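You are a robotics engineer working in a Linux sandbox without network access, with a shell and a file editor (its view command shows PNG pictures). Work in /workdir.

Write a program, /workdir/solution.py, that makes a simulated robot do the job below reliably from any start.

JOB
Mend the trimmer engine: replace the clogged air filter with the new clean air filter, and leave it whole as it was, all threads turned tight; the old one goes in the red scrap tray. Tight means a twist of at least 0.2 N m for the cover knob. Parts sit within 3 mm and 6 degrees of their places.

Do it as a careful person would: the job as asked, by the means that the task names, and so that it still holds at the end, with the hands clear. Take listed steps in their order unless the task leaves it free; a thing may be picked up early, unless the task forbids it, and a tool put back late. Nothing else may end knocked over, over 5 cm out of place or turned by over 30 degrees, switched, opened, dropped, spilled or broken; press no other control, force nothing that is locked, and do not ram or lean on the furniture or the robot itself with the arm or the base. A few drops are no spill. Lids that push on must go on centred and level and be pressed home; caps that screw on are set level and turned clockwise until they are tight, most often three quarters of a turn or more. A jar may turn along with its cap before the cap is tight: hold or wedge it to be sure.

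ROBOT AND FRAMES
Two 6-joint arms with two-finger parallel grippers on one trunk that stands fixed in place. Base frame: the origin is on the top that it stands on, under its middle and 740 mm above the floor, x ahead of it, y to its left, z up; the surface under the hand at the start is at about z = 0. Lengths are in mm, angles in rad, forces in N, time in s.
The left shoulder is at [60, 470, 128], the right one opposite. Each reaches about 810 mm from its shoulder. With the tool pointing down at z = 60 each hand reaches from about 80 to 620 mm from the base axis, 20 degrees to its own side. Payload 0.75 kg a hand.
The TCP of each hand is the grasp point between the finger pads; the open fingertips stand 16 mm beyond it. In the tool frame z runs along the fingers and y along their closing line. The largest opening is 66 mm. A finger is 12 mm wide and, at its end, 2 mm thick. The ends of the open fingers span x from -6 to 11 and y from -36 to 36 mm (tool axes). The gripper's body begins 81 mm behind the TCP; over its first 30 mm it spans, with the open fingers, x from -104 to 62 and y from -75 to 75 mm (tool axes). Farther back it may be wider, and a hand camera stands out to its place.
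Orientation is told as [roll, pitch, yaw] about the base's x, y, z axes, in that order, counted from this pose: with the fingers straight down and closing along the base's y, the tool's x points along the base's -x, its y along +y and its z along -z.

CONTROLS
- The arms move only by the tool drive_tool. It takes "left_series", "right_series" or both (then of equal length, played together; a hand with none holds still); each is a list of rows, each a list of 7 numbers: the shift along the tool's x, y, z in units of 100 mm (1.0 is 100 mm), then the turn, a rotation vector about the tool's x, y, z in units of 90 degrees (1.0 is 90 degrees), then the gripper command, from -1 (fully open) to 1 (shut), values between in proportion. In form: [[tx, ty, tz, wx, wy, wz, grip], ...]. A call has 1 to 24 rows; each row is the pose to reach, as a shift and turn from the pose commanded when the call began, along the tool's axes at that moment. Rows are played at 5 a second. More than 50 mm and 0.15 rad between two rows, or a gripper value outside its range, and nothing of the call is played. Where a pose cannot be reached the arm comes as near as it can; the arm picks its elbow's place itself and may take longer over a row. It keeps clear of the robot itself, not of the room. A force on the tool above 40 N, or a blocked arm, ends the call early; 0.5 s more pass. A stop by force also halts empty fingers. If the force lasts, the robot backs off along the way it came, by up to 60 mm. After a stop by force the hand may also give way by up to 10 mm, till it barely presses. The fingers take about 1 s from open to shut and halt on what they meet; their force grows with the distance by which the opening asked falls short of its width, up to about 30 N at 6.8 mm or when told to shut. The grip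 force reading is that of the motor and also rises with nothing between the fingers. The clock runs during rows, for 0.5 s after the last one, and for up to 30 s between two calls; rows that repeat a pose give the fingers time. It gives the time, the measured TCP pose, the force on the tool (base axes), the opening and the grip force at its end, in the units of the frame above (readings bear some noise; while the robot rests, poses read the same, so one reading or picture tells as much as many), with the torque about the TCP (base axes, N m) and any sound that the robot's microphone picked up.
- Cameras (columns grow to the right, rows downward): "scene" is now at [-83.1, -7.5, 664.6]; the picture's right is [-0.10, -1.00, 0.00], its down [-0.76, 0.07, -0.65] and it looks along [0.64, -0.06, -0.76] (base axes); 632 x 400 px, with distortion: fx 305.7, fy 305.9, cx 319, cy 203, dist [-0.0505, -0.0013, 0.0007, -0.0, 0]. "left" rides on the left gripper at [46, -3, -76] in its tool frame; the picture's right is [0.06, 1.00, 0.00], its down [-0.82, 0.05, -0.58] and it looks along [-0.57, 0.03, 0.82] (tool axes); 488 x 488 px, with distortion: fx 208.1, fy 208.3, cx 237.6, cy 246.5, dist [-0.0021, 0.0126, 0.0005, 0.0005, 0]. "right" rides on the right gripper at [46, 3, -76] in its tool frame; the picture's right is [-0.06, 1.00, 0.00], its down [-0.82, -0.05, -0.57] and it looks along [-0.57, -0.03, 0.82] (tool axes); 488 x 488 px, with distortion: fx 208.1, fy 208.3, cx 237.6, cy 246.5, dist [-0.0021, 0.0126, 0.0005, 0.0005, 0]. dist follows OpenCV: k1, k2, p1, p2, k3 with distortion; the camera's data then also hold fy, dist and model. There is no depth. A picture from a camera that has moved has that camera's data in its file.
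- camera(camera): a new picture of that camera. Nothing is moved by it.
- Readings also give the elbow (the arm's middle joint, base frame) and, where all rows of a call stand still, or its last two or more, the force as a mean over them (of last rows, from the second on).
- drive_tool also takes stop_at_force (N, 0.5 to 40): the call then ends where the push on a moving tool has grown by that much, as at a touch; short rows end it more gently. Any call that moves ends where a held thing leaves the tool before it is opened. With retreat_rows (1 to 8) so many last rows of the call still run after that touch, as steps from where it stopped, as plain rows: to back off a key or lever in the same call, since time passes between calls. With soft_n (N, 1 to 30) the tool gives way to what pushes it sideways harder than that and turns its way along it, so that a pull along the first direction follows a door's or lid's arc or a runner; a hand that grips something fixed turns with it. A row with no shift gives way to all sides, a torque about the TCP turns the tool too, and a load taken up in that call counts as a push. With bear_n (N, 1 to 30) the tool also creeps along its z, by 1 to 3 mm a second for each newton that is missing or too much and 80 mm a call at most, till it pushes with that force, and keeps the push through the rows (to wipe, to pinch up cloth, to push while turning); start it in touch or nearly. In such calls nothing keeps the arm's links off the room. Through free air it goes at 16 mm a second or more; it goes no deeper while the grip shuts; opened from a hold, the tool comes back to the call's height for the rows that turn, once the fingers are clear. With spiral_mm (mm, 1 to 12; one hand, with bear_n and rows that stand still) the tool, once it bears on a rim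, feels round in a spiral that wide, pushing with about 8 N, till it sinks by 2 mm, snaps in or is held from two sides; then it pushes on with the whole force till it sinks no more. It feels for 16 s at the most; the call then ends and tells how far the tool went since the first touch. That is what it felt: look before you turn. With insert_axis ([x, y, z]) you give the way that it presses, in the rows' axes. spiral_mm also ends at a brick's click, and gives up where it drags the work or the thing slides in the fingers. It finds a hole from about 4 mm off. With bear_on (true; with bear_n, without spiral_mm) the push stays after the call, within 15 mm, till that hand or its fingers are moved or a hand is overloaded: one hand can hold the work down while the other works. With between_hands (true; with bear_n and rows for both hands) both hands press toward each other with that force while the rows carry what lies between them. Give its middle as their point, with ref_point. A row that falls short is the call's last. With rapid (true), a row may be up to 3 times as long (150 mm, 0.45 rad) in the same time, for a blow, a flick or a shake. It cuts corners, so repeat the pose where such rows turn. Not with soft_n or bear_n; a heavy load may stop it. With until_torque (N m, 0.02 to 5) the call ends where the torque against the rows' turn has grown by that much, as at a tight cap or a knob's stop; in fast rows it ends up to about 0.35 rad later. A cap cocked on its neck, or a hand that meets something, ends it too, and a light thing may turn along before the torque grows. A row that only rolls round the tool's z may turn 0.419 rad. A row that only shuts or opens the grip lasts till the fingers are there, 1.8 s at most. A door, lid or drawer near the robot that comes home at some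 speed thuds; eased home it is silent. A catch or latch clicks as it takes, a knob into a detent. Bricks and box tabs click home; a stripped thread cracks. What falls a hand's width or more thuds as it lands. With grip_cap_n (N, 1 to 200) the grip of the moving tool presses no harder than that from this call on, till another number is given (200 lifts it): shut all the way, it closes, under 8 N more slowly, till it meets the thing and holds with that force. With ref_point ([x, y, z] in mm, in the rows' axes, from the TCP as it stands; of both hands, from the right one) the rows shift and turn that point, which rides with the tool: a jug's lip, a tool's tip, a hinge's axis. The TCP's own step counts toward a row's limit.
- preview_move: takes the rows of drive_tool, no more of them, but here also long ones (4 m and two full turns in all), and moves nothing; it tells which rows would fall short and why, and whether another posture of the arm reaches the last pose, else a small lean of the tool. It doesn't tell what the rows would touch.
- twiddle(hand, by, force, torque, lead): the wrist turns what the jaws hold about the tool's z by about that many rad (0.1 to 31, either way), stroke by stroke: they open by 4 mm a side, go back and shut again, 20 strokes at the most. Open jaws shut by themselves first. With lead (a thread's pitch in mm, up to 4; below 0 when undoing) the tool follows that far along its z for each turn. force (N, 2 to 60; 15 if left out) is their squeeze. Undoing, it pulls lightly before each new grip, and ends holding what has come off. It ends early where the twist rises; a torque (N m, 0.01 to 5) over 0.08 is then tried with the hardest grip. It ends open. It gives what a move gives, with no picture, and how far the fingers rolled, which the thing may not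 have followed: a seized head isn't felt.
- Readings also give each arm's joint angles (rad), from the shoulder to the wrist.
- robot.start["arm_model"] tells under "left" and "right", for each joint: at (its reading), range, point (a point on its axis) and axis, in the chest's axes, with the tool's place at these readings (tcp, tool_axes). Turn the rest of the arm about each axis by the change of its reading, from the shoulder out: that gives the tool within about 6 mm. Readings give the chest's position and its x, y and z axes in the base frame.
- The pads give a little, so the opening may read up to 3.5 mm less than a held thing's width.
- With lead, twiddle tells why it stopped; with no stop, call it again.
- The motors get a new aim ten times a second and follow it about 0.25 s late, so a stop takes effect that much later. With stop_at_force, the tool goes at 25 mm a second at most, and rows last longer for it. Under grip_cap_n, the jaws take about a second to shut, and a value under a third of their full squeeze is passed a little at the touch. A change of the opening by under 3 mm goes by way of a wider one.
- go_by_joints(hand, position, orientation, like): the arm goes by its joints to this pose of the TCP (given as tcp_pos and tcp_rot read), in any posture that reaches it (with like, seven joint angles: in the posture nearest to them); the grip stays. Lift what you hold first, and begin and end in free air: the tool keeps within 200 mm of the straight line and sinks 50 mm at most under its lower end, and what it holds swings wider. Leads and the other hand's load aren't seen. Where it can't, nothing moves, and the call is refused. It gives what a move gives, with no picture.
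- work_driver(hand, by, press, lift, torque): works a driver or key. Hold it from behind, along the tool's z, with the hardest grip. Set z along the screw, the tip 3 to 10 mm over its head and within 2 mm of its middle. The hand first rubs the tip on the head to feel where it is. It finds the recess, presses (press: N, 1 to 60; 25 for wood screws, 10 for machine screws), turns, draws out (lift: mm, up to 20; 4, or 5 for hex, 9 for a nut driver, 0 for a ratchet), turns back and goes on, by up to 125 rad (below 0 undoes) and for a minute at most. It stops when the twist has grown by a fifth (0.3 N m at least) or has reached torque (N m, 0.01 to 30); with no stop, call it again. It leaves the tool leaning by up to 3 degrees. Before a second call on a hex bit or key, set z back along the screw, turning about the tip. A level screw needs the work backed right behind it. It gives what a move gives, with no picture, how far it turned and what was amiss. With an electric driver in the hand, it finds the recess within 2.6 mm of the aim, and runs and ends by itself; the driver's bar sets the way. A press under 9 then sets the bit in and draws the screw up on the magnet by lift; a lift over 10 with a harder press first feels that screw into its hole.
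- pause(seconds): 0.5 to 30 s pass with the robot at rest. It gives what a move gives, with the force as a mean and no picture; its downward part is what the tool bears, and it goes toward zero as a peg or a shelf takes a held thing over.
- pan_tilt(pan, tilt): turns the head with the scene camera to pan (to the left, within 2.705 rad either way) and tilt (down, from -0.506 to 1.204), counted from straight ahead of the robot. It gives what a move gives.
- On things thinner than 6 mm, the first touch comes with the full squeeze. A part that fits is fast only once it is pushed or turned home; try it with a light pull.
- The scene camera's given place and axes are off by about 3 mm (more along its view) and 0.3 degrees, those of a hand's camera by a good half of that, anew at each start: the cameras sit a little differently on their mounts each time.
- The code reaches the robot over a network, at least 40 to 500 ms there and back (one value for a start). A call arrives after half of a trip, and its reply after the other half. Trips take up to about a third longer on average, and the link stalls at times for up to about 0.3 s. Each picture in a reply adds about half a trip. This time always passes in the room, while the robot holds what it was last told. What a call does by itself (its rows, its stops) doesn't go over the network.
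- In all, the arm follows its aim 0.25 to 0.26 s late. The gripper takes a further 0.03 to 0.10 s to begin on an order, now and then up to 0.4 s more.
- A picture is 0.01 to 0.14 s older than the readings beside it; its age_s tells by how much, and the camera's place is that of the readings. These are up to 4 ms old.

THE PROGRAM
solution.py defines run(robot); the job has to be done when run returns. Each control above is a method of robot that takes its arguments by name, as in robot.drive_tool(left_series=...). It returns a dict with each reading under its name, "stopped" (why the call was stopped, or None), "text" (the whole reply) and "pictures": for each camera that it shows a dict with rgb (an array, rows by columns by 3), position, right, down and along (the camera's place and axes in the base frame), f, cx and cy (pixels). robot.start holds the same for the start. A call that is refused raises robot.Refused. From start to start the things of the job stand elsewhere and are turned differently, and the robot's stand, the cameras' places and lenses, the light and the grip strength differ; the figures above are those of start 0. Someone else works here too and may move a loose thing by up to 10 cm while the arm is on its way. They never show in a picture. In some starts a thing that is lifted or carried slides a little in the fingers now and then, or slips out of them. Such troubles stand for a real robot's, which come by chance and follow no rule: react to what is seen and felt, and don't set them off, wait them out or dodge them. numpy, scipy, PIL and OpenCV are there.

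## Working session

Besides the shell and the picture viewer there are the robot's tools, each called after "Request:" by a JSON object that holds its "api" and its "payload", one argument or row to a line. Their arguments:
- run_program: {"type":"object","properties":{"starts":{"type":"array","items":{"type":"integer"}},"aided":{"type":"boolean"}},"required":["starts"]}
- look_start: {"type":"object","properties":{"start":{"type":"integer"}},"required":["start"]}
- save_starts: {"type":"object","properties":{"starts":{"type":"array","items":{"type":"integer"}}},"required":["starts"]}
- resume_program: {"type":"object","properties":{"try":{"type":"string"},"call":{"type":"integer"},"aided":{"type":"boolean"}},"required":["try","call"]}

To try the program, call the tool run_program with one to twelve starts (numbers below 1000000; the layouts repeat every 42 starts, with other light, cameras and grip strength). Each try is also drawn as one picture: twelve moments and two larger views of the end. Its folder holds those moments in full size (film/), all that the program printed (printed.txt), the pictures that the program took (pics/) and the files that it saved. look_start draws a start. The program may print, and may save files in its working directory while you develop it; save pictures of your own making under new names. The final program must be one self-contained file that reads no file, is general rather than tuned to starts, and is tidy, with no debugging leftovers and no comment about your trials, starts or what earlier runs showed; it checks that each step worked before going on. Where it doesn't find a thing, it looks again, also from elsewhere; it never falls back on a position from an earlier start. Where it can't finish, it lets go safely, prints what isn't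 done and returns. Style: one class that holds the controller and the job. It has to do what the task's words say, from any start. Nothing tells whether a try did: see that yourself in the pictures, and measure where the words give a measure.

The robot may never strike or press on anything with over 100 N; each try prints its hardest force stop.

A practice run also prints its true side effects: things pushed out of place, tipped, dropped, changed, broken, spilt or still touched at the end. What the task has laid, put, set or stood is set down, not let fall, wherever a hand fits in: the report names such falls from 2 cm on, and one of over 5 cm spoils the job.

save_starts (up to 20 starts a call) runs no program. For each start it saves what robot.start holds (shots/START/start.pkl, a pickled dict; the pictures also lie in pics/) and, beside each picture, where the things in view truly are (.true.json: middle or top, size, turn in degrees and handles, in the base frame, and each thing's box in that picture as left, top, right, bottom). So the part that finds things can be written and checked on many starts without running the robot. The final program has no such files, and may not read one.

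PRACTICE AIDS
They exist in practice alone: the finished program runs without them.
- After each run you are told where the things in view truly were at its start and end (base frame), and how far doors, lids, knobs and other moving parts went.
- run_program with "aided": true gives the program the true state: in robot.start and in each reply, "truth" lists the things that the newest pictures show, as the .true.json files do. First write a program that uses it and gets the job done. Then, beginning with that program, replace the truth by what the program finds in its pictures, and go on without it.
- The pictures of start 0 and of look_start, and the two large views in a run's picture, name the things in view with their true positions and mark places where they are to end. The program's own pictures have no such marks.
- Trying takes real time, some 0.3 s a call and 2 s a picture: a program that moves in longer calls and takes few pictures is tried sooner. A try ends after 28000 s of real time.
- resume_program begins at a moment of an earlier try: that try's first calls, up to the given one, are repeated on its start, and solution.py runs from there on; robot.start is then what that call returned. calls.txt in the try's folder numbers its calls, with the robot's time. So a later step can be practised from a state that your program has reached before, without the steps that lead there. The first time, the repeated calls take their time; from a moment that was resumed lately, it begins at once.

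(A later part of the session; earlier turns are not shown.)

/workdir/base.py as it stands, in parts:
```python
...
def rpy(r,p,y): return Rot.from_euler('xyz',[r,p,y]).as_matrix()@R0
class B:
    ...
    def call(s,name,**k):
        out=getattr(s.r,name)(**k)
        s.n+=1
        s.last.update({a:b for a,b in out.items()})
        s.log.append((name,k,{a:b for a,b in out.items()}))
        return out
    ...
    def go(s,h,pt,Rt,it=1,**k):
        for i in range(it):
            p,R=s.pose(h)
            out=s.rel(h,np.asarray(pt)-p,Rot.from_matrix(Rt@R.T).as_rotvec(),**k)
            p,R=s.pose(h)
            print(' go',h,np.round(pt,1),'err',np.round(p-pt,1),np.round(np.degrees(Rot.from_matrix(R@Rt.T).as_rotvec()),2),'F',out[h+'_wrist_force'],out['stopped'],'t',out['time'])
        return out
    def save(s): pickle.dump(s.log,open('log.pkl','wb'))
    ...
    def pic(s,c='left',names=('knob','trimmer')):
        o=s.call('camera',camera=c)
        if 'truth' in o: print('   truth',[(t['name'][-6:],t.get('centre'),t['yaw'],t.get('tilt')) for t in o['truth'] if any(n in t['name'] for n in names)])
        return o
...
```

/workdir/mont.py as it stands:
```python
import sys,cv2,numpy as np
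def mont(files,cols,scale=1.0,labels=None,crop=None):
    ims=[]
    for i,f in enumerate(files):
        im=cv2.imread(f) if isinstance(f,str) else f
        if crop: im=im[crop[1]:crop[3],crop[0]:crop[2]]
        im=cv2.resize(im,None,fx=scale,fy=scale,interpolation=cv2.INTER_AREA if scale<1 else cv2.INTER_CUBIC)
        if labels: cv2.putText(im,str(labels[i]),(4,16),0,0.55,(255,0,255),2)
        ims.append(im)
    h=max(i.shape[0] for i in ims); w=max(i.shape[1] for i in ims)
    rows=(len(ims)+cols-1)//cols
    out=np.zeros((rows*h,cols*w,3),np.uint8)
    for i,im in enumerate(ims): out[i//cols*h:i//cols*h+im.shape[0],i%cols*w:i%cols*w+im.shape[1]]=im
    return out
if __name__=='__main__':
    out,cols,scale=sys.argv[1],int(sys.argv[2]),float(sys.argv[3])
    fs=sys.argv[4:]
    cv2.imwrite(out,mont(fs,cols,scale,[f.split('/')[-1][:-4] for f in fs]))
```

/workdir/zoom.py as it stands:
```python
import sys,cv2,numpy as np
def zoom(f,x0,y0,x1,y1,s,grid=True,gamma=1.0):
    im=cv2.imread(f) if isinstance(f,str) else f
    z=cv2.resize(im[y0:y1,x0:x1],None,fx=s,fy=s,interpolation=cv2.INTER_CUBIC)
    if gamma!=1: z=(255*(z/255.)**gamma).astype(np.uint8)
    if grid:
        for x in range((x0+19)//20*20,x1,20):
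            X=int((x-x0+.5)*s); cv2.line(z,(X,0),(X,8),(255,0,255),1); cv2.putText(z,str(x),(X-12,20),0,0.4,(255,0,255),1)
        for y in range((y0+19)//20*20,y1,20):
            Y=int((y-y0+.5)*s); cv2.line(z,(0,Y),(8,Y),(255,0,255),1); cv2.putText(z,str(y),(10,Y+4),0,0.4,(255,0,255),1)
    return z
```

Request:
{"api": "resume_program", "payload": {
  "try": "runs/009_start0",
  "call": 131,
  "aided": true
}}

```text
start 0: the program ran to its end; ended at 225 s after 46 calls; force stops 0; side effects: engine clogged is still touched; picture: runs/010_start0/film.png
truly, at the start (base frame, mm): trimmer engine middle [261.0, 4.0, 99.0], turned -102.0 degrees; clean air filter middle [385.0, 313.0, 15.0], turned -69.0 degrees; filter cover middle [274.0, 56.0, 157.0], turned -102.0 degrees; cover knob middle [274.0, 56.0, 186.0], turned -102.0 degrees; scrap tray top [259.0, -286.0, 4.0], turned -83.0 degrees; blue spares tray middle [385.0, 313.0, 6.0], turned -69.0 degrees; red scrap tray middle [259.0, -286.0, 6.0], turned -83.0 degrees; engine leaflet middle [529.0, -269.0, 133.0], turned -90.0 degrees
truly, at the end (base frame, mm): trimmer engine middle [263.0, 16.0, 99.0], turned -101.0 degrees; clean air filter middle [385.0, 313.0, 15.0], turned -69.0 degrees; filter cover middle [268.0, 213.0, 19.0], turned -103.0 degrees; cover knob middle [191.0, 236.0, 10.0], turned -84.0 degrees; clogged air filter middle [321.0, 164.0, 210.0], turned -100.0 degrees; scrap tray top [259.0, -286.0, 4.0], turned -83.0 degrees; blue spares tray middle [385.0, 313.0, 6.0], turned -69.0 degrees; red scrap tray middle [259.0, -286.0, 6.0], turned -83.0 degrees; engine leaflet middle [529.0, -269.0, 133.0], turned -90.0 degrees
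[ 0.11 -0.15  0.16] F [1.5, -1.0, -4.3] None t 196.2
 go left [223.   58.  222.3] err [-1.9  1.1  7.7] [-0.52 -1.   -0.06] F [-4.4, 9.5, -5.5] None t 198.4
 go left [223.   58.  222.3] err [ 0.  -0.2  1.7] [-0.01 -0.14 -0.06] F [-2.8, 7.6, -3.0] None t 199.4
   truth []
 go left [263.   58.  222.3] err [ 0.9  0.2 -0.7] [0.15 0.32 0.17] F [-6.2, 10.1, -5.0] None t 202.4
 go left [263.   58.  222.3] err [ 1.   0.2 -0.7] [0.25 0.37 0.17] F [-5.5, 10.1, -5.7] None t 203.3
   truth []
 go left [263.   58.  222.3] err [ 0.6 -2.6 -2.7] [-0.18 -0.18 -0.58] F [2.0, -2.4, 2.2] None t 206.3
 go left [263.   58.  222.3] err [-0.1 -1.3 -2.7] [0.26 0.12 0.16] F [3.1, -9.1, 2.0] None t 207.4
   truth []
 go left [263.   58.  197.3] err [-0.5 -0.6 -2.5] [0.58 0.37 0.21] F [6.7, -12.6, 3.4] None t 208.8
 go left [263.   58.  197.3] err [0.6 0.6 0.5] [-0.17 -0.06  0.23] F [6.2, -11.8, 3.8] None t 209.8
   truth []
 go left [263.   58.  166.3] err [0.7 0.8 5. ] [-0.42 -0.2  -0.17] F [4.3, -8.4, 2.5] None t 211.4
 go left [263.   58.  166.3] err [0.6 0.5 1.6] [-0.53 -0.19 -0.05] F [1.8, -4.4, 2.9] None t 212.5
   truth []
>>  t 214.5 p [263.5, 58.6, 167.7] F [3.2, -4.7, 3.0] M [0.17, 0.0, -0.02] w 44.6 13.1 q7 0.949  
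   truth [('engine', [263.0, 16.0, 99.0], -101.0, 0), ('filter', [385.0, 313.0, 15.0], -69.0, 0), (' cover', [268.0, 213.0, 19.0], -103.0, 0), ('filter', [274.0, 67.0, 149.0], -101.0, 0)]
>>  t 216.0 p [262.5, 60.7, 171.6] F [-1.8, 2.9, -5.5] M [-0.23, -0.07, 0.01] w 44.6 13.7 q7 0.951  
   truth [('engine', [263.0, 16.0, 99.0], -101.0, 0), ('filter', [385.0, 313.0, 15.0], -69.0, 0), (' cover', [268.0, 213.0, 19.0], -103.0, 0), ('filter', [273.0, 69.0, 153.0], -101.0, 1)]
>>  t 217.5 p [262.4, 60.8, 182.3] F [1.0, -0.9, -6.6] M [-0.29, -0.12, -0.03] w 44.6 13.7 q7 0.953  
   truth [('engine', [263.0, 16.0, 99.0], -101.0, 0), ('filter', [385.0, 313.0, 15.0], -69.0, 0), (' cover', [268.0, 213.0, 19.0], -103.0, 0), ('filter', [273.0, 69.0, 164.0], -101.0, 1)]
>>  t 218.9 p [262.0, 61.1, 207.1] F [1.0, -3.9, -7.0] M [-0.32, -0.14, -0.03] w 44.6 13.1 q7 0.955  
   truth [('engine', [263.0, 16.0, 99.0], -101.0, 0), ('filter', [385.0, 313.0, 15.0], -69.0, 0), (' cover', [268.0, 213.0, 19.0], -103.0, 0), ('filter', [273.0, 69.0, 189.0], -100.0, 1)]
   truth []
   truth []
   truth []
   truth [('engine', [263.0, 16.0, 99.0], -101.0, 0), ('filter', [385.0, 313.0, 15.0], -69.0, 0), (' cover', [268.0, 213.0, 19.0], -103.0, 0), ('filter', [321.0, 164.0, 209.0], -100.0, 2)]
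```

```bash
cd /workdir; grep -v '^ go' runs/010_start0/printed.txt | grep -v 'truth ..$' | cut -c1-200; python3 -c "
from mont import *; import glob
fs=sorted(glob.glob('runs/010_start0/pics/*left.png'))[-13:]+glob.glob('runs/010_start0/pics/*right.png')
cv2.imwrite('v/a.png',mont(fs,5,1.0,[f[-12:-9] for f in fs],crop=(70,0,400,330)))"
```

```text
>>  t 190.8 p [260.5, 205.3, 46.8] F [2.6, -2.4, -1.3] M [-0.3, -0.27, 0.0] w 39.0 23.4 q7 0.703 stopped in row 2 (left hand): the force on the tool changed by as much as was asked; the commanded pose
   truth [('engine', [263.0, 16.0, 99.0], -101.0, 0), ('filter', [385.0, 313.0, 15.0], -69.0, 0), (' cover', [268.0, 213.0, 19.0], -103.0, 0), ('filter', [274.0, 67.0, 149.0], -101.0, 0)]
>>  t 192.7 p [258.2, 206.7, 46.7] F [0.6, -0.4, -2.0] M [-0.14, -0.16, 0.0] w 66.0 0.0 q7 0.7  
   truth [('engine', [263.0, 16.0, 99.0], -101.0, 0), ('filter', [385.0, 313.0, 15.0], -69.0, 0), (' cover', [268.0, 213.0, 19.0], -103.0, 0), ('filter', [274.0, 67.0, 149.0], -101.0, 0)]
>>  t 214.5 p [263.5, 58.6, 167.7] F [3.2, -4.7, 3.0] M [0.17, 0.0, -0.02] w 44.6 13.1 q7 0.949  
   truth [('engine', [263.0, 16.0, 99.0], -101.0, 0), ('filter', [385.0, 313.0, 15.0], -69.0, 0), (' cover', [268.0, 213.0, 19.0], -103.0, 0), ('filter', [274.0, 67.0, 149.0], -101.0, 0)]
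>>  t 216.0 p [262.5, 60.7, 171.6] F [-1.8, 2.9, -5.5] M [-0.23, -0.07, 0.01] w 44.6 13.7 q7 0.951  
   truth [('engine', [263.0, 16.0, 99.0], -101.0, 0), ('filter', [385.0, 313.0, 15.0], -69.0, 0), (' cover', [268.0, 213.0, 19.0], -103.0, 0), ('filter', [273.0, 69.0, 153.0], -101.0, 1)]
>>  t 217.5 p [262.4, 60.8, 182.3] F [1.0, -0.9, -6.6] M [-0.29, -0.12, -0.03] w 44.6 13.7 q7 0.953  
   truth [('engine', [263.0, 16.0, 99.0], -101.0, 0), ('filter', [385.0, 313.0, 15.0], -69.0, 0), (' cover', [268.0, 213.0, 19.0], -103.0, 0), ('filter', [273.0, 69.0, 164.0], -101.0, 1)]
>>  t 218.9 p [262.0, 61.1, 207.1] F [1.0, -3.9, -7.0] M [-0.32, -0.14, -0.03] w 44.6 13.1 q7 0.955  
   truth [('engine', [263.0, 16.0, 99.0], -101.0, 0), ('filter', [385.0, 313.0, 15.0], -69.0, 0), (' cover', [268.0, 213.0, 19.0], -103.0, 0), ('filter', [273.0, 69.0, 189.0], -100.0, 1)]
   truth [('engine', [263.0, 16.0, 99.0], -101.0, 0), ('filter', [385.0, 313.0, 15.0], -69.0, 0), (' cover', [268.0, 213.0, 19.0], -103.0, 0), ('filter', [321.0, 164.0, 209.0], -100.0, 2)]
```

View /workdir/v/a.png

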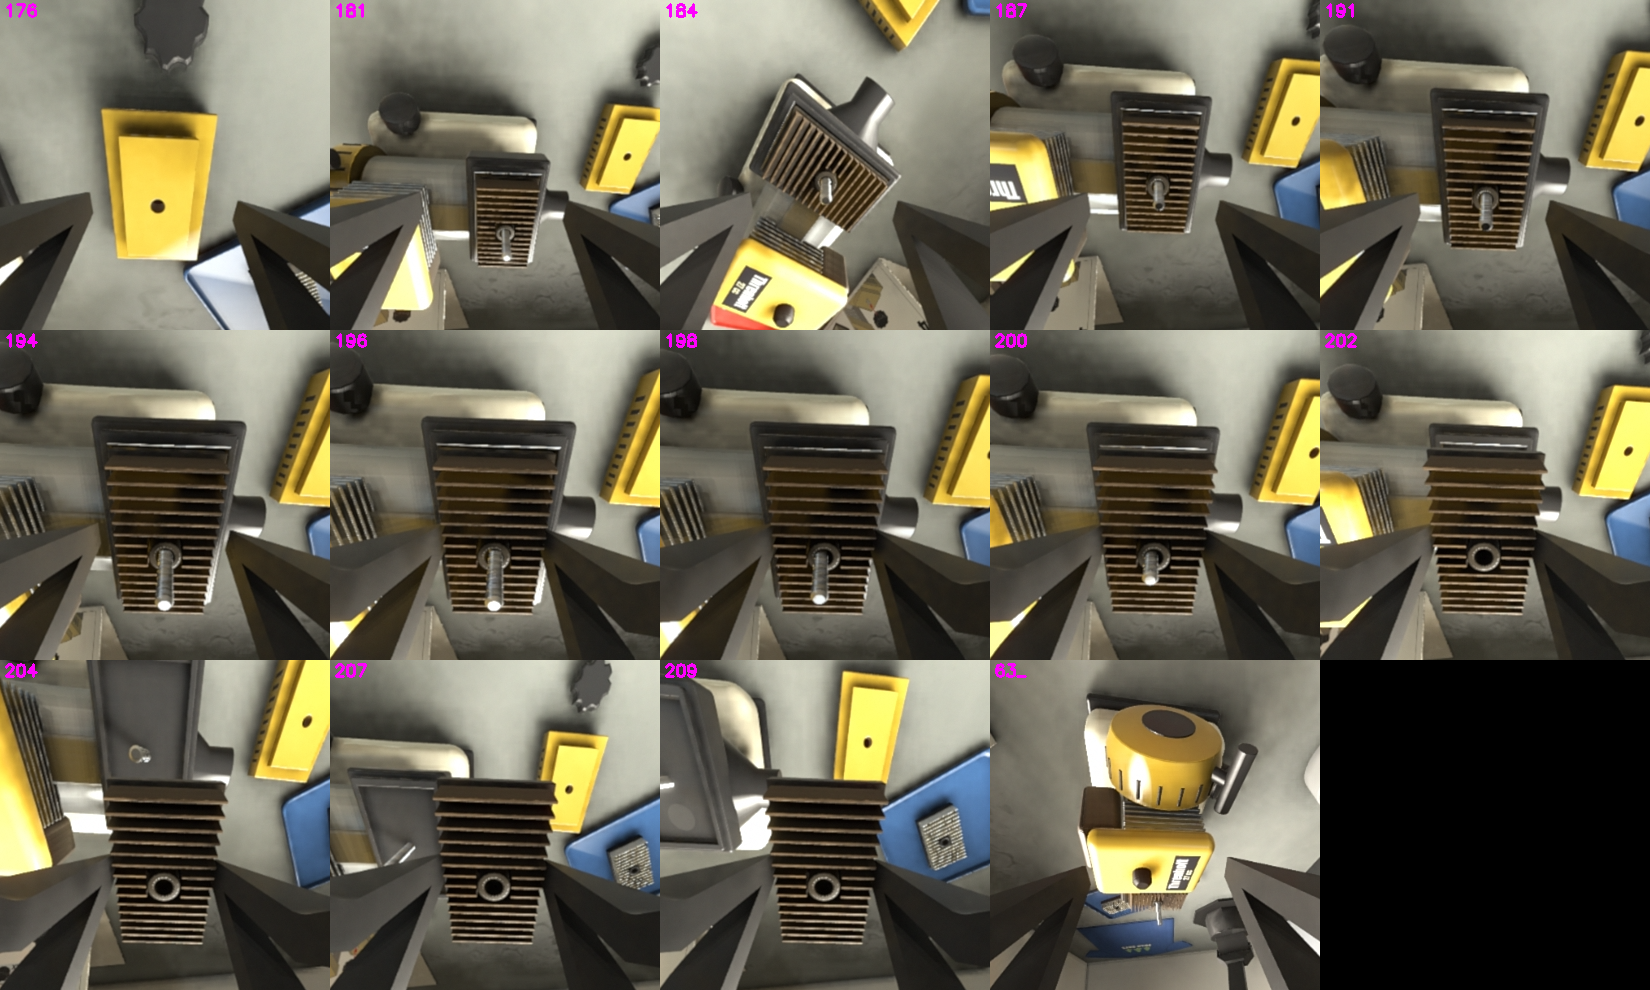

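```bash
cd /workdir; cat > exp3.py <<'E'
def run(robot):
    b=B(robot)
    T={t['name']:t for t in robot.start['truth']}
    E=np.array(T['trimmer engine']['centre']); E[2]=0; yaw=np.radians(T['cover knob']['yaw']+90)
    try:
        b.go('right',[200,-450,325],rpy(0,0,0))
        b.go('left',[250,400,325],rpy(0,0,0))
        b.call('pan_tilt',pan=0,tilt=1.0); b.pic('scene',())
        for a,r,z,side in ((0,0,300,0),(0,50,260,0),(0,-40,250,0),(0,0,240,40),(-0.6,60,260,0),(-1.2,90,260,0),(-1.57,120,230,0),(-1.57,30,260,0),(-2.2,70,260,0),(-2.9,40,270,0),(-1.2,0,300,0),(0,20,260,-30),(0.7,0,270,0),(1.5,-40,280,0)):
            d=np.array([np.cos(a+yaw),np.sin(a+yaw),0]); n=np.array([-d[1],d[0],0])
            b.go('left',E-d*r+n*side+[0,0,z],rpy(0,0,yaw+a)); b.pic('left',())
        b.go('left',[250,200,325],rpy(0,0,0))
        b.go('left',[250,400,325],rpy(0,0,0))
        b.go('right',[250,-200,325],rpy(0,0,0))
        for a,r,z,side in ((0,0,260,-50),(0,60,250,-50),(0.8,80,260,0),(1.57,70,270,0),(1.57,130,250,0),(2.4,70,270,0)):
            d=np.array([np.cos(a+yaw),np.sin(a+yaw),0]); n=np.array([-d[1],d[0],0])
            b.go('right',E-d*r+n*side+[0,0,z],rpy(0,0,yaw+a)); b.pic('right',())
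    finally:
        b.save()
E
cat base.py exp3.py > solution.py
```

```text
(no output)
```

Request:
{"api": "run_program", "payload": {
  "starts": [6],
  "aided": true
}}

```text
start 6: the program crashed; ended at 39 s after 31 calls; force stops 0; side effects: none; picture: runs/011_start6/film.png
truly, at the start (base frame, mm): trimmer engine middle [241.0, -30.0, 99.0], turned -97.0 degrees; clean air filter middle [386.0, 321.0, 15.0], turned -95.0 degrees; filter cover middle [249.0, 22.0, 157.0], turned -97.0 degrees; cover knob middle [249.0, 22.0, 186.0], turned -97.0 degrees; scrap tray top [278.0, -266.0, 4.0], turned -78.0 degrees; engine leaflet middle [519.0, -203.0, 133.0], turned -90.0 degrees; red scrap tray middle [278.0, -266.0, 6.0], turned -78.0 degrees; blue spares tray middle [386.0, 321.0, 6.0], turned -95.0 degrees
truly, at the end (base frame, mm): trimmer engine middle [241.0, -30.0, 99.0], turned -97.0 degrees; clean air filter middle [386.0, 321.0, 15.0], turned -95.0 degrees; filter cover middle [249.0, 22.0, 157.0], turned -97.0 degrees; cover knob middle [249.0, 22.0, 186.0], turned -97.0 degrees; scrap tray top [278.0, -266.0, 4.0], turned -78.0 degrees; engine leaflet middle [519.0, -203.0, 133.0], turned -90.0 degrees; red scrap tray middle [278.0, -266.0, 6.0], turned -78.0 degrees; blue spares tray middle [386.0, 321.0, 6.0], turned -95.0 degrees
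 [241. -30. 300.] err [ 0.7 58.4  0.5] [ 0.19 -0.31  0.58] F [-1.5, 3.5, -2.0] None t 12.1
   truth []
 go left [191.4 -23.9 260. ] err [10.1 14.2  8.3] [ 0.36 -0.33  0.3 ] F [-0.4, 3.2, 0.4] None t 14.2
   truth []
 go left [280.7 -34.9 250. ] err [-77.2  24.9  18. ] [ 0.25 -0.32  0.47] F [-0.1, 1.5, 1.0] None t 15.8
   truth []
 go left [245.9   9.7 240. ] err [  4.6  -3.2 -12.2] [1.08 0.39 0.52] F [8.4, -18.6, 6.7] None t 17.9
   truth []
 go left [196.    9.7 260. ] err [-1.1 -0.4  0.1] [-0.39 -0.19 -0.11] F [5.3, -16.3, 6.1] None t 20.5
   truth []
 go left [218.9  57.2 260. ] err [-1.2  0.2  0.9] [-0.22  0.18 -0.22] F [4.9, -13.3, 5.7] None t 23.0
   truth []
 go left [255.5  89.1 230. ] err [0.8 0.5 0.4] [0.26 0.2  0.01] F [5.6, -12.2, 3.4] None t 25.2
   truth []
 go left [ 2.446e+02 -2.000e-01  2.600e+02] err [-1.5  5.7  8.7] [-0.85 -0.3  -0.45] F [-4.7, 11.8, -6.0] None t 27.5
   truth []
 go left [288.8  21.2 260. ] err [-0.4 -3.1  0.7] [-0.16 -0.01  0.35] F [-0.7, 1.9, 1.1] None t 30.2
   truth []
 go left [280.7 -25.2 270. ] err [  8.3  42.8 -10.4] [-2.100e-01  3.000e-02  3.886e+01] F [-1.2, 3.8, -0.6] None t 31.9
   truth []
 go left [241. -30. 300.] err [ 46.5  44.7 -48.9] [  0.46   0.63 -55.45] F [4.9, -8.7, 2.7] None t 33.5
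   truth []
 go left [217.5 -57.3 260. ] err [62.9 70.1  1.7] [  -0.16   -0.61 -114.81] F [-1.1, 4.9, -1.2] None t 35.4
   truth []
 go left [241. -30. 270.] err [34.  40.9 -8.4] [   0.29   -0.48 -137.79] F [-1.3, 3.0, 0.2] None t 37.4
   truth []
Traceback (most recent call last):
  File "solution.py", line 52, in run
    b.go('left',E-d*r+n*side+[0,0,z],rpy(0,0,yaw+a)); b.pic('left',())
    ~~~~^^^^^^^^^^^^^^^^^^^^^^^^^^^^^^^^^^^^^^^^^^^^
  File "solution.py", line 27, in go
    out=s.rel(h,np.asarray(pt)-p,Rot.from_matrix(Rt@R.T).as_rotvec(),**k)
  File "solution.py", line 23, in rel
    return s.call('drive_tool',**{h+'_series':rows},**k)
           ~~~~~~^^^^^^^^^^^^^^^^^^^^^^^^^^^^^^^^^^^^^^^
  File "solution.py", line 9, in call
    out=getattr(s.r,name)(**k)
Refused: the rows must be a list of 1 to 24 entries
```

```bash
cd /workdir; python3 -c "
from mont import *; import glob
fs=sorted(glob.glob('runs/011_start6/pics/*t.png'))[2:]
cv2.imwrite('v/a.png',mont(fs,5,0.8,[f.split('/')[-1][:5] for f in fs],crop=(0,0,488,340)))"
```

```text
(no output)
```

View /workdir/v/a.png

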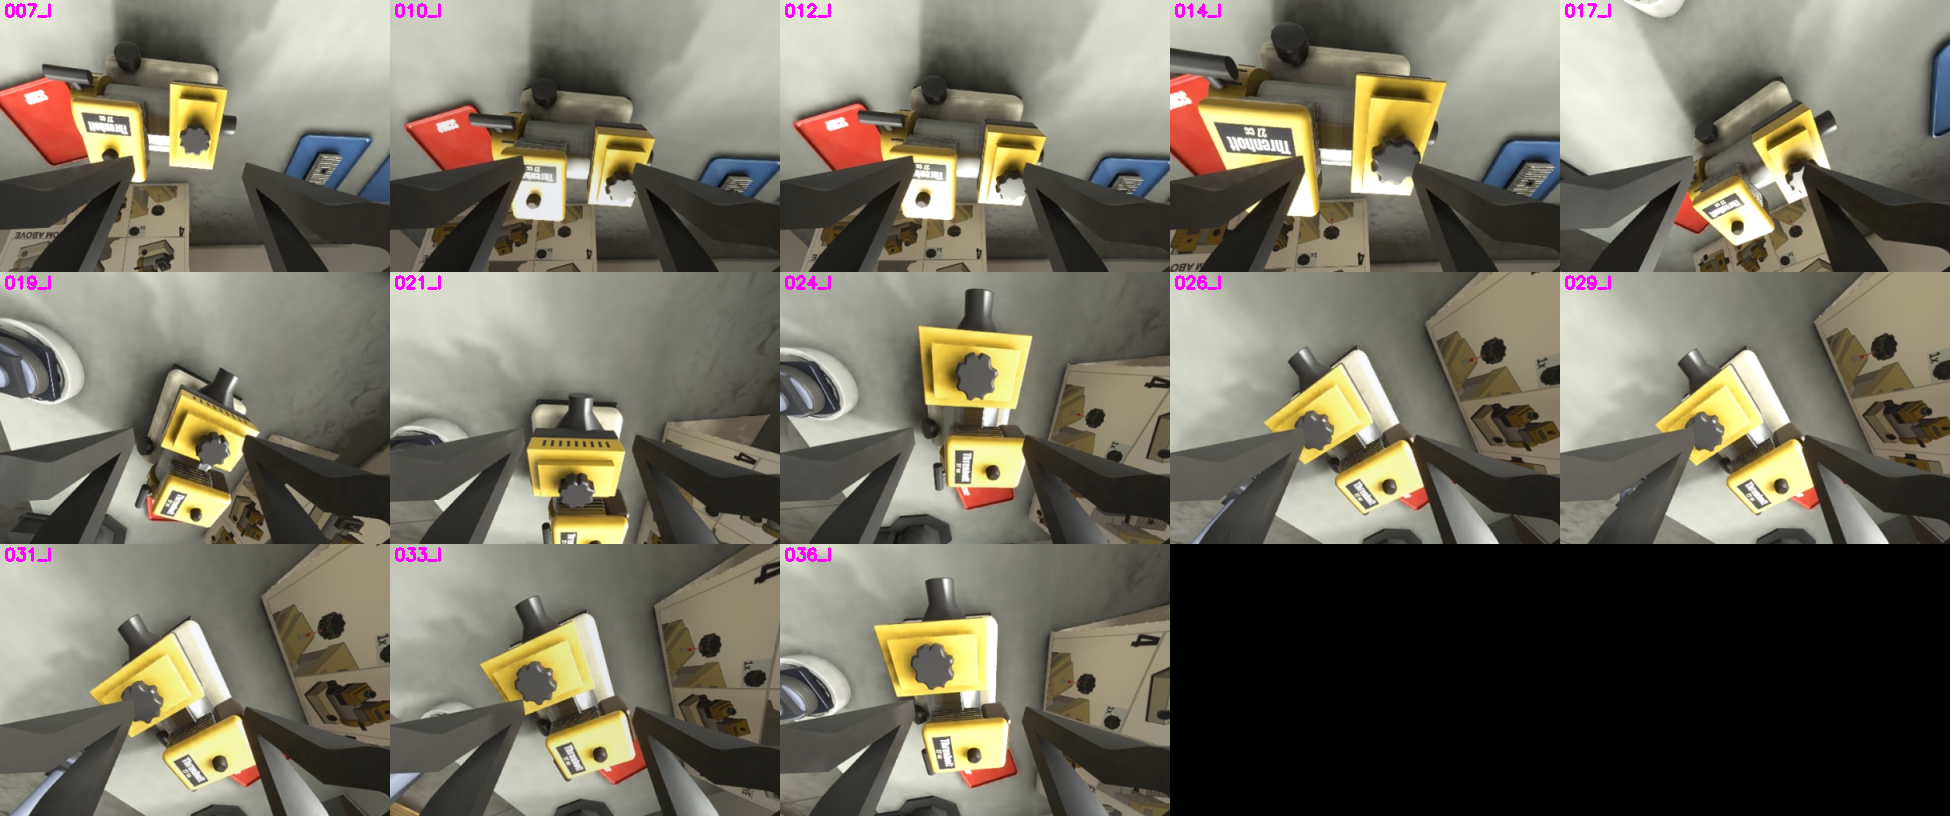

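```bash
cd /workdir; cat > kin.py <<'E'
import numpy as np,pickle,json,glob
from scipy.spatial.transform import Rotation as Rot
from base import rpy
IDX=[0,1,3,4,5,6]
class Kin:
    def __init__(s,m,chest):
        s.at=np.array(m['at'])[IDX]; s.pt=np.array(m['point'])[IDX]+chest; ax=np.array(m['axis'])[IDX]; s.ax=ax/np.linalg.norm(ax,axis=1)[:,None]
        s.tcp=np.array(m['tcp'])+chest; s.R=Rot.from_matrix(np.array(m['tool_axes']).T).as_matrix(); s.range=np.array(m['range'])[IDX]
    def fk(s,q,full=False):
        R=np.eye(3); t=np.zeros(3); A=[];P=[]
        for i in range(6):
            A.append(R@s.ax[i]); P.append(R@s.pt[i]+t)
            r=Rot.from_rotvec(s.ax[i]*(q[i]-s.at[i])).as_matrix()
            t=R@(s.pt[i]-r@s.pt[i])+t; R=R@r
        if full: return R@s.tcp+t,R@s.R,np.array(A),np.array(P)
        return R@s.tcp+t,R@s.R
def truth(s):
    T={}
    for c in ['left','right','scene']:
        for t in json.load(open(f'shots/{s}/pics/000_{c}.true.json'))['things']: T[t['name']]=t
    return T
if __name__=='__main__':
    d=pickle.load(open('shots/6/start.pkl','rb'))
    k=Kin(d['arm_model']['left'],np.array([0,0,128.]))
    print(k.fk(np.zeros(6),True))
    for n,a,o in pickle.load(open('runs/011_start6/log.pkl','rb')):
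        if n=='drive_tool':
            p,R=k.fk(np.array(o['left_joint angles'])[IDX])
            print((p-o['left_tcp_pos']).round(1),np.degrees(Rot.from_matrix(R@rpy(*o['left_tcp_rot']).T).as_rotvec()).round(2),o['left_joint angles'],[l[:150] for l in o['text'].split('\n') if not l.startswith(('right','chest','head','left','time'))])
    print([(s,*[int(np.hypot(truth(s)['cover knob']['centre'][0]-60,truth(s)['cover knob']['centre'][1]-y)) for y in (470,-470)]) for s in range(42)])
E
python3 kin.py
```

```text
(array([119.61460793, 470.00584502, 927.89444483]), array([[ 9.99999371e-01,  9.29305773e-04, -6.27773594e-04],
       [-9.29354315e-04,  9.99999565e-01, -7.70361064e-05],
       [ 6.27701730e-04,  7.76194821e-05,  9.99999800e-01]]), array([[ 0.00000000e+00,  0.00000000e+00, -1.00000000e+00],
       [-4.70159822e-06,  1.00000000e+00,  0.00000000e+00],
       [-4.70159822e-06,  1.00000000e+00,  3.63582861e-18],
       [-1.48842494e-04,  2.84985836e-05, -9.99999989e-01],
       [ 8.00108463e-05,  9.99999995e-01,  5.45946766e-05],
       [-1.94259108e-04,  9.47183672e-05, -9.99999977e-01]]), array([[ 60.        , 470.        ,  80.        ],
       [ 60.        , 470.        , 128.        ],
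       [119.5446528 , 469.96911936, 428.07281345],
       [119.6067328 , 469.99070006, 628.05692702],
       [119.59314809, 470.00145036, 728.07157444],
       [119.61313536, 469.99288668, 832.88349899]]))
[ 0.2  0.2 -0.2] [ 0.01 -0.09 -0.03] [1.052, 0.363, 0.0, 0.74, 0.003, 2.054, 1.049] []
[-0.1 -0.  -0.2] [-0.01  0.05 -0.01] [0.344, -0.459, 0.0, 1.686, 0.009, 1.911, 0.346] []
[-0.4 -0.   0.2] [-0.08  0.07  0.04] [1.183, 0.682, 0.0, 0.257, -0.005, 2.203, 1.068] []
[-0.4 -0.3 -0.1] [ 0.06 -0.03  0.04] [1.288, 0.766, 0.0, 0.222, -0.009, 2.159, 1.166] []
[ 0.2 -0.  -0.3] [ 0.06 -0.08  0.04] [1.283, 0.768, 0.0, 0.22, -0.009, 2.157, 1.164] []
[ 0.1 -0.1 -0.4] [-0.09  0.09 -0.04] [1.18, 0.593, 0.0, 0.695, 0.002, 1.873, 1.066] []
[-0.1  0.4  0.2] [-0.04  0.04  0.04] [1.286, 0.49, 0.0, 0.757, 0.0, 1.887, 0.562] []
[ 0.2  0.  -0.5] [ 0.04 -0.06  0.01] [1.204, 0.311, 0.0, 1.042, 0.003, 1.787, -0.122] []
[-0.3  0.1 -0.2] [-0.07  0.06 -0.02] [1.094, 0.243, 0.0, 1.244, 0.002, 1.66, -0.599] []
[-0.5 -0.5 -0.2] [-0.06  0.07 -0.13] [1.196, 0.66, 0.0, 0.426, 0.002, 2.04, -0.506] []
[-0.  -0.2 -0.1] [ 0.05  0.01 -0.07] [1.103, 0.763, 0.0, 0.258, 0.0, 2.119, -1.215] []
[0.5 0.3 0.5] [0.04 0.02 0.16] [1.101, 0.761, 0.0, 0.264, 0.0, 2.114, -1.241] []
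[ 0.3 -0.1 -0. ] [-0.01  0.05  0.04] [1.107, 0.764, 0.0, 0.293, 0.0, 2.098, -1.183] []
[0.3 0.  0.2] [-0.08 -0.07  0.04] [1.121, 0.77, 0.0, 0.239, 0.0, 2.122, -1.005] []
[ 0.3 -0.1 -0.7] [0.09 0.03 0.02] [1.134, 0.777, 0.0, 0.229, -0.005, 2.131, -0.696] []
[(0, 466, 567), (1, 382, 642), (2, 392, 571), (3, 417, 595), (4, 484, 620), (5, 420, 550), (6, 486, 527), (7, 482, 567), (8, 423, 569), (9, 407, 572), (10, 405, 607), (11, 365, 620), (12, 407, 647), (13, 508, 604), (14, 425, 536), (15, 461, 580), (16, 448, 515), (17, 416, 573), (18, 462, 598), (19, 462, 553), (20, 404, 597), (21, 425, 590), (22, 430, 587), (23, 432, 551), (24, 363, 613), (25, 434, 526), (26, 498, 522), (27, 380, 584), (28, 377, 628), (29, 392, 597), (30, 427, 586), (31, 473, 493), (32, 410, 563), (33, 468, 544), (34, 490, 553), (35, 567, 549), (36, 474, 592), (37, 411, 563), (38, 473, 571), (39, 440, 555), (40, 386, 661), (41, 456, 629)]
```

```bash
cd /workdir; cat > vis0.py <<'E'
import numpy as np,cv2,json,pickle
from scipy.spatial.transform import Rotation as Rot
def rv(w): return Rot.from_rotvec(w).as_matrix()
def rz(a): return rv([0,0,a])
def pose(R=np.eye(3),p=(0,0,0)):
    T=np.eye(4); T[:3,:3]=R; T[:3,3]=p; return T
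def inv(T): return pose(T[:3,:3].T,-T[:3,:3].T@T[:3,3])
def app(T,X): return np.asarray(X,float)@T[:3,:3].T+T[:3,3]
def load(path):
    c=json.load(open(path[:-4]+'.json')); c['rgb']=cv2.imread(path)[...,::-1].copy(); return c
def campose(c):
    return pose(Rot.from_matrix(np.array([c['right'],c['down'],c['along']]).T).as_matrix(),c['position'])
def project(c,X):
    z=np.maximum(X[...,2],1.0); x=X[...,0]/z; y=X[...,1]/z
    k1,k2,p1,p2,k3=c['dist']; r=np.minimum(x*x+y*y,3.0); g=1+r*(k1+r*(k2+r*k3))
    return np.stack([c['cx']+c['f']*(x*g+2*p1*x*y+p2*(r+2*x*x)),c['cy']+c['fy']*(y*g+p1*(r+2*y*y)+2*p2*x*y)],-1)
def ray(c,uv):
    K=np.array([[c['f'],0,c['cx']],[0,c['fy'],c['cy']],[0,0,1]])
    xy=cv2.undistortPoints(np.array(uv,float).reshape(-1,1,2),K,np.array(c['dist'],float))[:,0]
    return np.c_[xy,np.ones(len(xy))]
def line(a,b,step=4,r=0,out=(0,0,0),trim=1.5):
    a=np.array(a,float); b=np.array(b,float); L=np.linalg.norm(b-a); t=(b-a)/L
    n=max(2,int(L/step)); s=np.linspace(trim,L-trim,n)
    return a+s[:,None]*t,t,r,out
def pack(items):
    P=[];T=[];Rr=[];O=[];G=[]
    for i,(p,t,r,o) in enumerate(items):
        P.append(p); T.append(np.broadcast_to(t,p.shape)); Rr.append(np.full(len(p),float(r))); O.append(np.broadcast_to(o,p.shape)); G.append(np.full(len(p),i))
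    return [np.concatenate(x) for x in (P,T,Rr,O,G)]
def contour(m,eye):
    P,T,r,O,G=m
    v=eye-P; v=v-T*np.sum(v*T,1,keepdims=True); d=np.linalg.norm(v,axis=1,keepdims=True); v=v/d
    n=np.cross(T,v); n*=np.where(np.sum(n*O,1)<0,-1,1)[:,None]
    s=np.minimum(r[:,None]/d,0.9)
    n=n*np.sqrt(1-s*s)+v*s
    ok=(r==0)|(np.sum(n*O,1)>=1.0)
    return P+r[:,None]*n,ok
def hidden(X,eye,boxes):
    d=eye-X; d=np.where(np.abs(d)<1e-9,1e-9,d); h=np.zeros(len(X),bool)
    for lo,hi in boxes:
        a=(np.array(lo)-X)/d; b=(np.array(hi)-X)/d
        t0=np.minimum(a,b).max(1); t1=np.maximum(a,b).min(1)
        h|=(t0<t1)&(t1>1e-3)&(t0<1)
    return h
def candidates(img,uv,n,reach,K=4):
    s=np.arange(-reach-1,reach+1.01,0.5,dtype=np.float32); t=np.c_[-n[:,1],n[:,0]]
    v=0
    for k in (-1.5,0,1.5):
        q=(uv[:,None]+s[None,:,None]*n[:,None]+k*t[:,None]).astype(np.float32)
        v=v+cv2.remap(img,q[...,0],q[...,1],cv2.INTER_CUBIC,borderMode=cv2.BORDER_REPLICATE)/3
    g=np.linalg.norm(v[:,2:]-v[:,:-2],axis=2); s=s[1:-1]
    a,b,c=g[:,:-2],g[:,1:-1],g[:,2:]
    near=cv2.dilate(g,np.ones((1,11),np.uint8))[:,1:-1]
    pk=np.where((b>=a)&(b>c)&(b>0.5*near),b,0)
    off=s[1:-1]+0.25*(a-c)/np.minimum(a-2*b+c,-1e-6)
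    i=np.argsort(-pk,1)[:,:K]
    return np.take_along_axis(off,i,1),np.take_along_axis(pk,i,1)
def measure(c,img,m,boxes,T,reach,mask=None):
    eye=inv(T)[:3,3]; X,ok=contour(m,eye)
    Xc=app(T,X); uv=project(c,Xc); t=project(c,app(T,X+0.5*m[1]))-uv
    L=np.linalg.norm(t,axis=1)+1e-9; n=np.c_[-t[:,1],t[:,0]]/L[:,None]
    H,W=img.shape[:2]
    ok&=~hidden(X,eye,boxes)&(Xc[:,2]>20)&(uv>3).all(1)&(uv[:,0]<W-4)&(uv[:,1]<H-4)&(L>0.04)
    if mask is not None: ok&=mask[np.clip(uv[:,1].astype(int),0,H-1),np.clip(uv[:,0].astype(int),0,W-1)]==0
    i=np.flatnonzero(ok)
    if len(i)==0: return i,X[i],uv[i],n[i],np.zeros((0,4)),np.zeros((0,4))
    off,g=candidates(img,uv[i],n[i],reach)
    return i,X[i],uv[i],n[i],off,g
def delta(x): return pose(rv(x[3:]),x[:3])
def fit(c,m,boxes,T0,cov,mask=None,sig=(5,3,2,1.3,0.9,0.7),T=None):
    img=c['rgb'].astype(np.float32); x=np.zeros(6); P=np.linalg.inv(cov)
    if T is not None: D=inv(T0)@T; x=np.r_[D[:3,3],Rot.from_matrix(D[:3,:3]).as_rotvec()]
    for sg in sig:
        T=T0@delta(x); i,X,uv,n,off,g=measure(c,img,m,boxes,T,int(2*sg+2),mask)
        J=np.stack([np.sum((project(c,app(T0@delta(x+e),X))-uv)*n,1)/e.max() for e in np.diag([.1]*3+[1e-3]*3)],1)
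        w0=g**2/(g**2+12**2); dx=np.zeros(6)
        for _ in range(4):
            r=off-(J@dx)[:,None]; w=w0*np.exp(-r*r/(2*sg*sg)); w/=w.sum(1,keepdims=True)+0.15
            ws=w.sum(1)/(2*sg)**2; H=J.T@(J*ws[:,None])
            dx=np.linalg.solve(H+P,J.T@((w*off).sum(1)/(2*sg)**2)-P@x)
        x=x+dx
    sup=(w0*np.exp(-r*r/2)).max(1) if len(i) else np.zeros(1)
    return T0@delta(x),sup.mean(),len(i),H
def draw(c,m,boxes,T,s=2,mask=None,im=None):
    if im is None: im=cv2.resize(c['rgb'][...,::-1],None,fx=s,fy=s,interpolation=cv2.INTER_CUBIC)
    i,X,uv,n,off,g=measure(c,c['rgb'].astype(np.float32),m,boxes,T,3,mask)
    good=((np.abs(off)<1)&(g>8)).any(1)
    for p,k in zip(uv,good): cv2.circle(im,tuple(((p+.5)*s*8-4).astype(int)),int(8*1.3),(0,200,0) if k else (255,0,255),-1,cv2.LINE_AA,3)
    return im
def rect(x0,x1,y0,y1,z,step=4):
    q=[(x0,y0,z),(x1,y0,z),(x1,y1,z),(x0,y1,z)]
    return [line(q[i],q[(i+1)%4],step) for i in range(4)]
def posts(x0,x1,y0,y1,z0,z1,step=5): return [line((x,y,z0),(x,y,z1),step) for x in (x0,x1) for y in (y0,y1)]
def box(x0,x1,y0,y1,z0,z1,e=0.05): return ((x0+e,y0+e,z0+e),(x1-e,y1-e,z1-e))
def fingers(c,width):
    m=np.zeros(c['rgb'].shape[:2],np.uint8); return m
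E
cat > t1.py <<'E'
from vis0 import *; from mont import mont; import glob
cover=pack(rect(-30,30,-47,47,166)+rect(-30,30,-47,47,138)+posts(-30,30,-47,47,138,166)+rect(-20,20,-36,36,176))
boxes=[box(-30,30,-47,47,110,166),box(-20,20,-36,36,160,176),box(-15,15,-15,15,176,196)]
rng=np.random.default_rng(0); out={}; ims=[]
for run,E,fs in (('011_start6',pose(rz(np.radians(-97)),(249,22,0)),None),('005_start0',pose(rz(np.radians(-102)),(274,56,0)),['000','006','011','015','020','034','037','041'])):
  corr=np.eye(4)
  for f in sorted(glob.glob(f'runs/{run}/pics/*left.png')):
    if fs and f.split('/')[-1][:3] not in fs: continue
    c=load(f); M=pose(p=(0,0,0)); T0=inv(campose(c))@E
    Z=pose(p=(0,0,166)); m=[cover[0]-[0,0,166]]+cover[1:]; bx=[(np.array(a)-[0,0,166],np.array(b)-[0,0,166]) for a,b in boxes]
    best=None
    for k in range(40):
        Ts=inv(corr@campose(c))@E@Z@delta(rng.normal(size=6)*[9,9,4,.04,.04,.05]*(k>0))
        r=fit(c,m,bx,T0@Z,np.diag([20,20,20,.1,.1,.1])**2,T=Ts)
        if best is None or r[1]>best[1]: best=r
        if best[1]>0.7 : break
    T=best[0]@inv(Z); C=E@inv(T); corr=C@inv(campose(c))
    print(f,round(best[1],2),best[2],(C[:3,3]-c['position']).round(1),np.degrees(Rot.from_matrix(corr[:3,:3]).as_rotvec()).round(1))
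    out[f]=T; ims.append(draw(c,cover,boxes,T,1)[:330])
pickle.dump(out,open('poses0.pkl','wb'))
cv2.imwrite('v/a.png',mont(ims,6,0.65))
E
time python3 t1.py
```

```text
runs/011_start6/pics/000_left.png 0.86 157 [-4.9 -9.  -2.8] [-0.3 -2.4  0.6]
runs/011_start6/pics/007_left.png 0.81 157 [-9.5 -7.4 -4. ] [-1.3 -2.9  0.8]
runs/011_start6/pics/010_left.png 0.77 175 [-10.3 -11.8  -8.5] [ 0.1 -3.1  1. ]
runs/011_start6/pics/012_left.png 0.79 175 [-10.3 -11.7  -8.2] [ 0.  -3.1  1. ]
runs/011_start6/pics/014_left.png 0.82 170 [-9.3 -9.6 -6.4] [ 0.  -3.6  0.2]
runs/011_start6/pics/017_left.png 0.68 157 [-9.2 -8.9 -6.2] [-0.7 -3.   0.4]
runs/011_start6/pics/019_left.png 0.82 167 [-8.3 -7.8 -3.7] [-0.9 -3.2  0.3]
runs/011_start6/pics/021_left.png 0.88 146 [-6.2 -9.5 -1.4] [ 0.2 -3.3  0.2]
runs/011_start6/pics/024_left.png 0.88 132 [-8.9 -8.2 -3.2] [-1.1 -2.9  0.7]
runs/011_start6/pics/026_left.png 0.76 146 [-13.1  -9.6   0.3] [-0.5 -4.2  1. ]
runs/011_start6/pics/029_left.png 0.75 144 [-13.4  -9.5   0.5] [-0.6 -4.3  1. ]
runs/011_start6/pics/031_left.png 0.75 144 [-11.6  -8.3  -0.9] [-1.  -3.8  0.8]
runs/011_start6/pics/033_left.png 0.75 125 [ -7.4 -10.1  -1.6] [-0.7 -2.6  0.8]
runs/011_start6/pics/036_left.png 0.78 126 [ -7.7 -12.2  -0.6] [ 0.1 -2.9  0.9]
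runs/005_start0/pics/000_left.png 0.46 147 [  9.9  23.  -29. ] [-6.8 -0.5 -2.2]
runs/005_start0/pics/006_left.png 0.83 132 [ 7.7  5.9 -5.9] [ 4.3 -1.4 -2.2]
runs/005_start0/pics/011_left.png 0.82 132 [10.6  6.5 -4.4] [ 4.6 -1.7 -3.4]
runs/005_start0/pics/015_left.png 0.78 132 [10.5  7.2 -4.8] [ 4.5 -2.  -3.8]
runs/005_start0/pics/020_left.png 0.81 157 [11.   7.8 -5.3] [ 4.4 -2.5 -4. ]
runs/005_start0/pics/034_left.png 0.83 157 [11.2 -0.2 -1.4] [ 5.8 -2.2 -3.7]
runs/005_start0/pics/037_left.png 0.8 123 [ 7.8  7.9 -6.6] [ 4.7 -1.5 -3.6]
runs/005_start0/pics/041_left.png 0.78 148 [ 2.3  5.5 -8.1] [ 5.1 -1.9 -3.8]
real	0m2.526s
user	0m2.161s
sys	0m0.111s
```

```bash
cd /workdir; python3 -c "
from zoom import *; from mont import mont
P='runs/011_start6/pics/'
cv2.imwrite('v/a.png',mont([zoom(P+'014_left.png',20,10,360,290,2.8,gamma=0.8),zoom(P+'010_left.png',70,70,340,290,3.5,gamma=0.8),zoom(P+'036_left.png',90,20,330,300,2.8,gamma=0.8),zoom(P+'019_left.png',140,100,340,330,3.4,gamma=0.8)],2))
"
```

```text
(no output)
```

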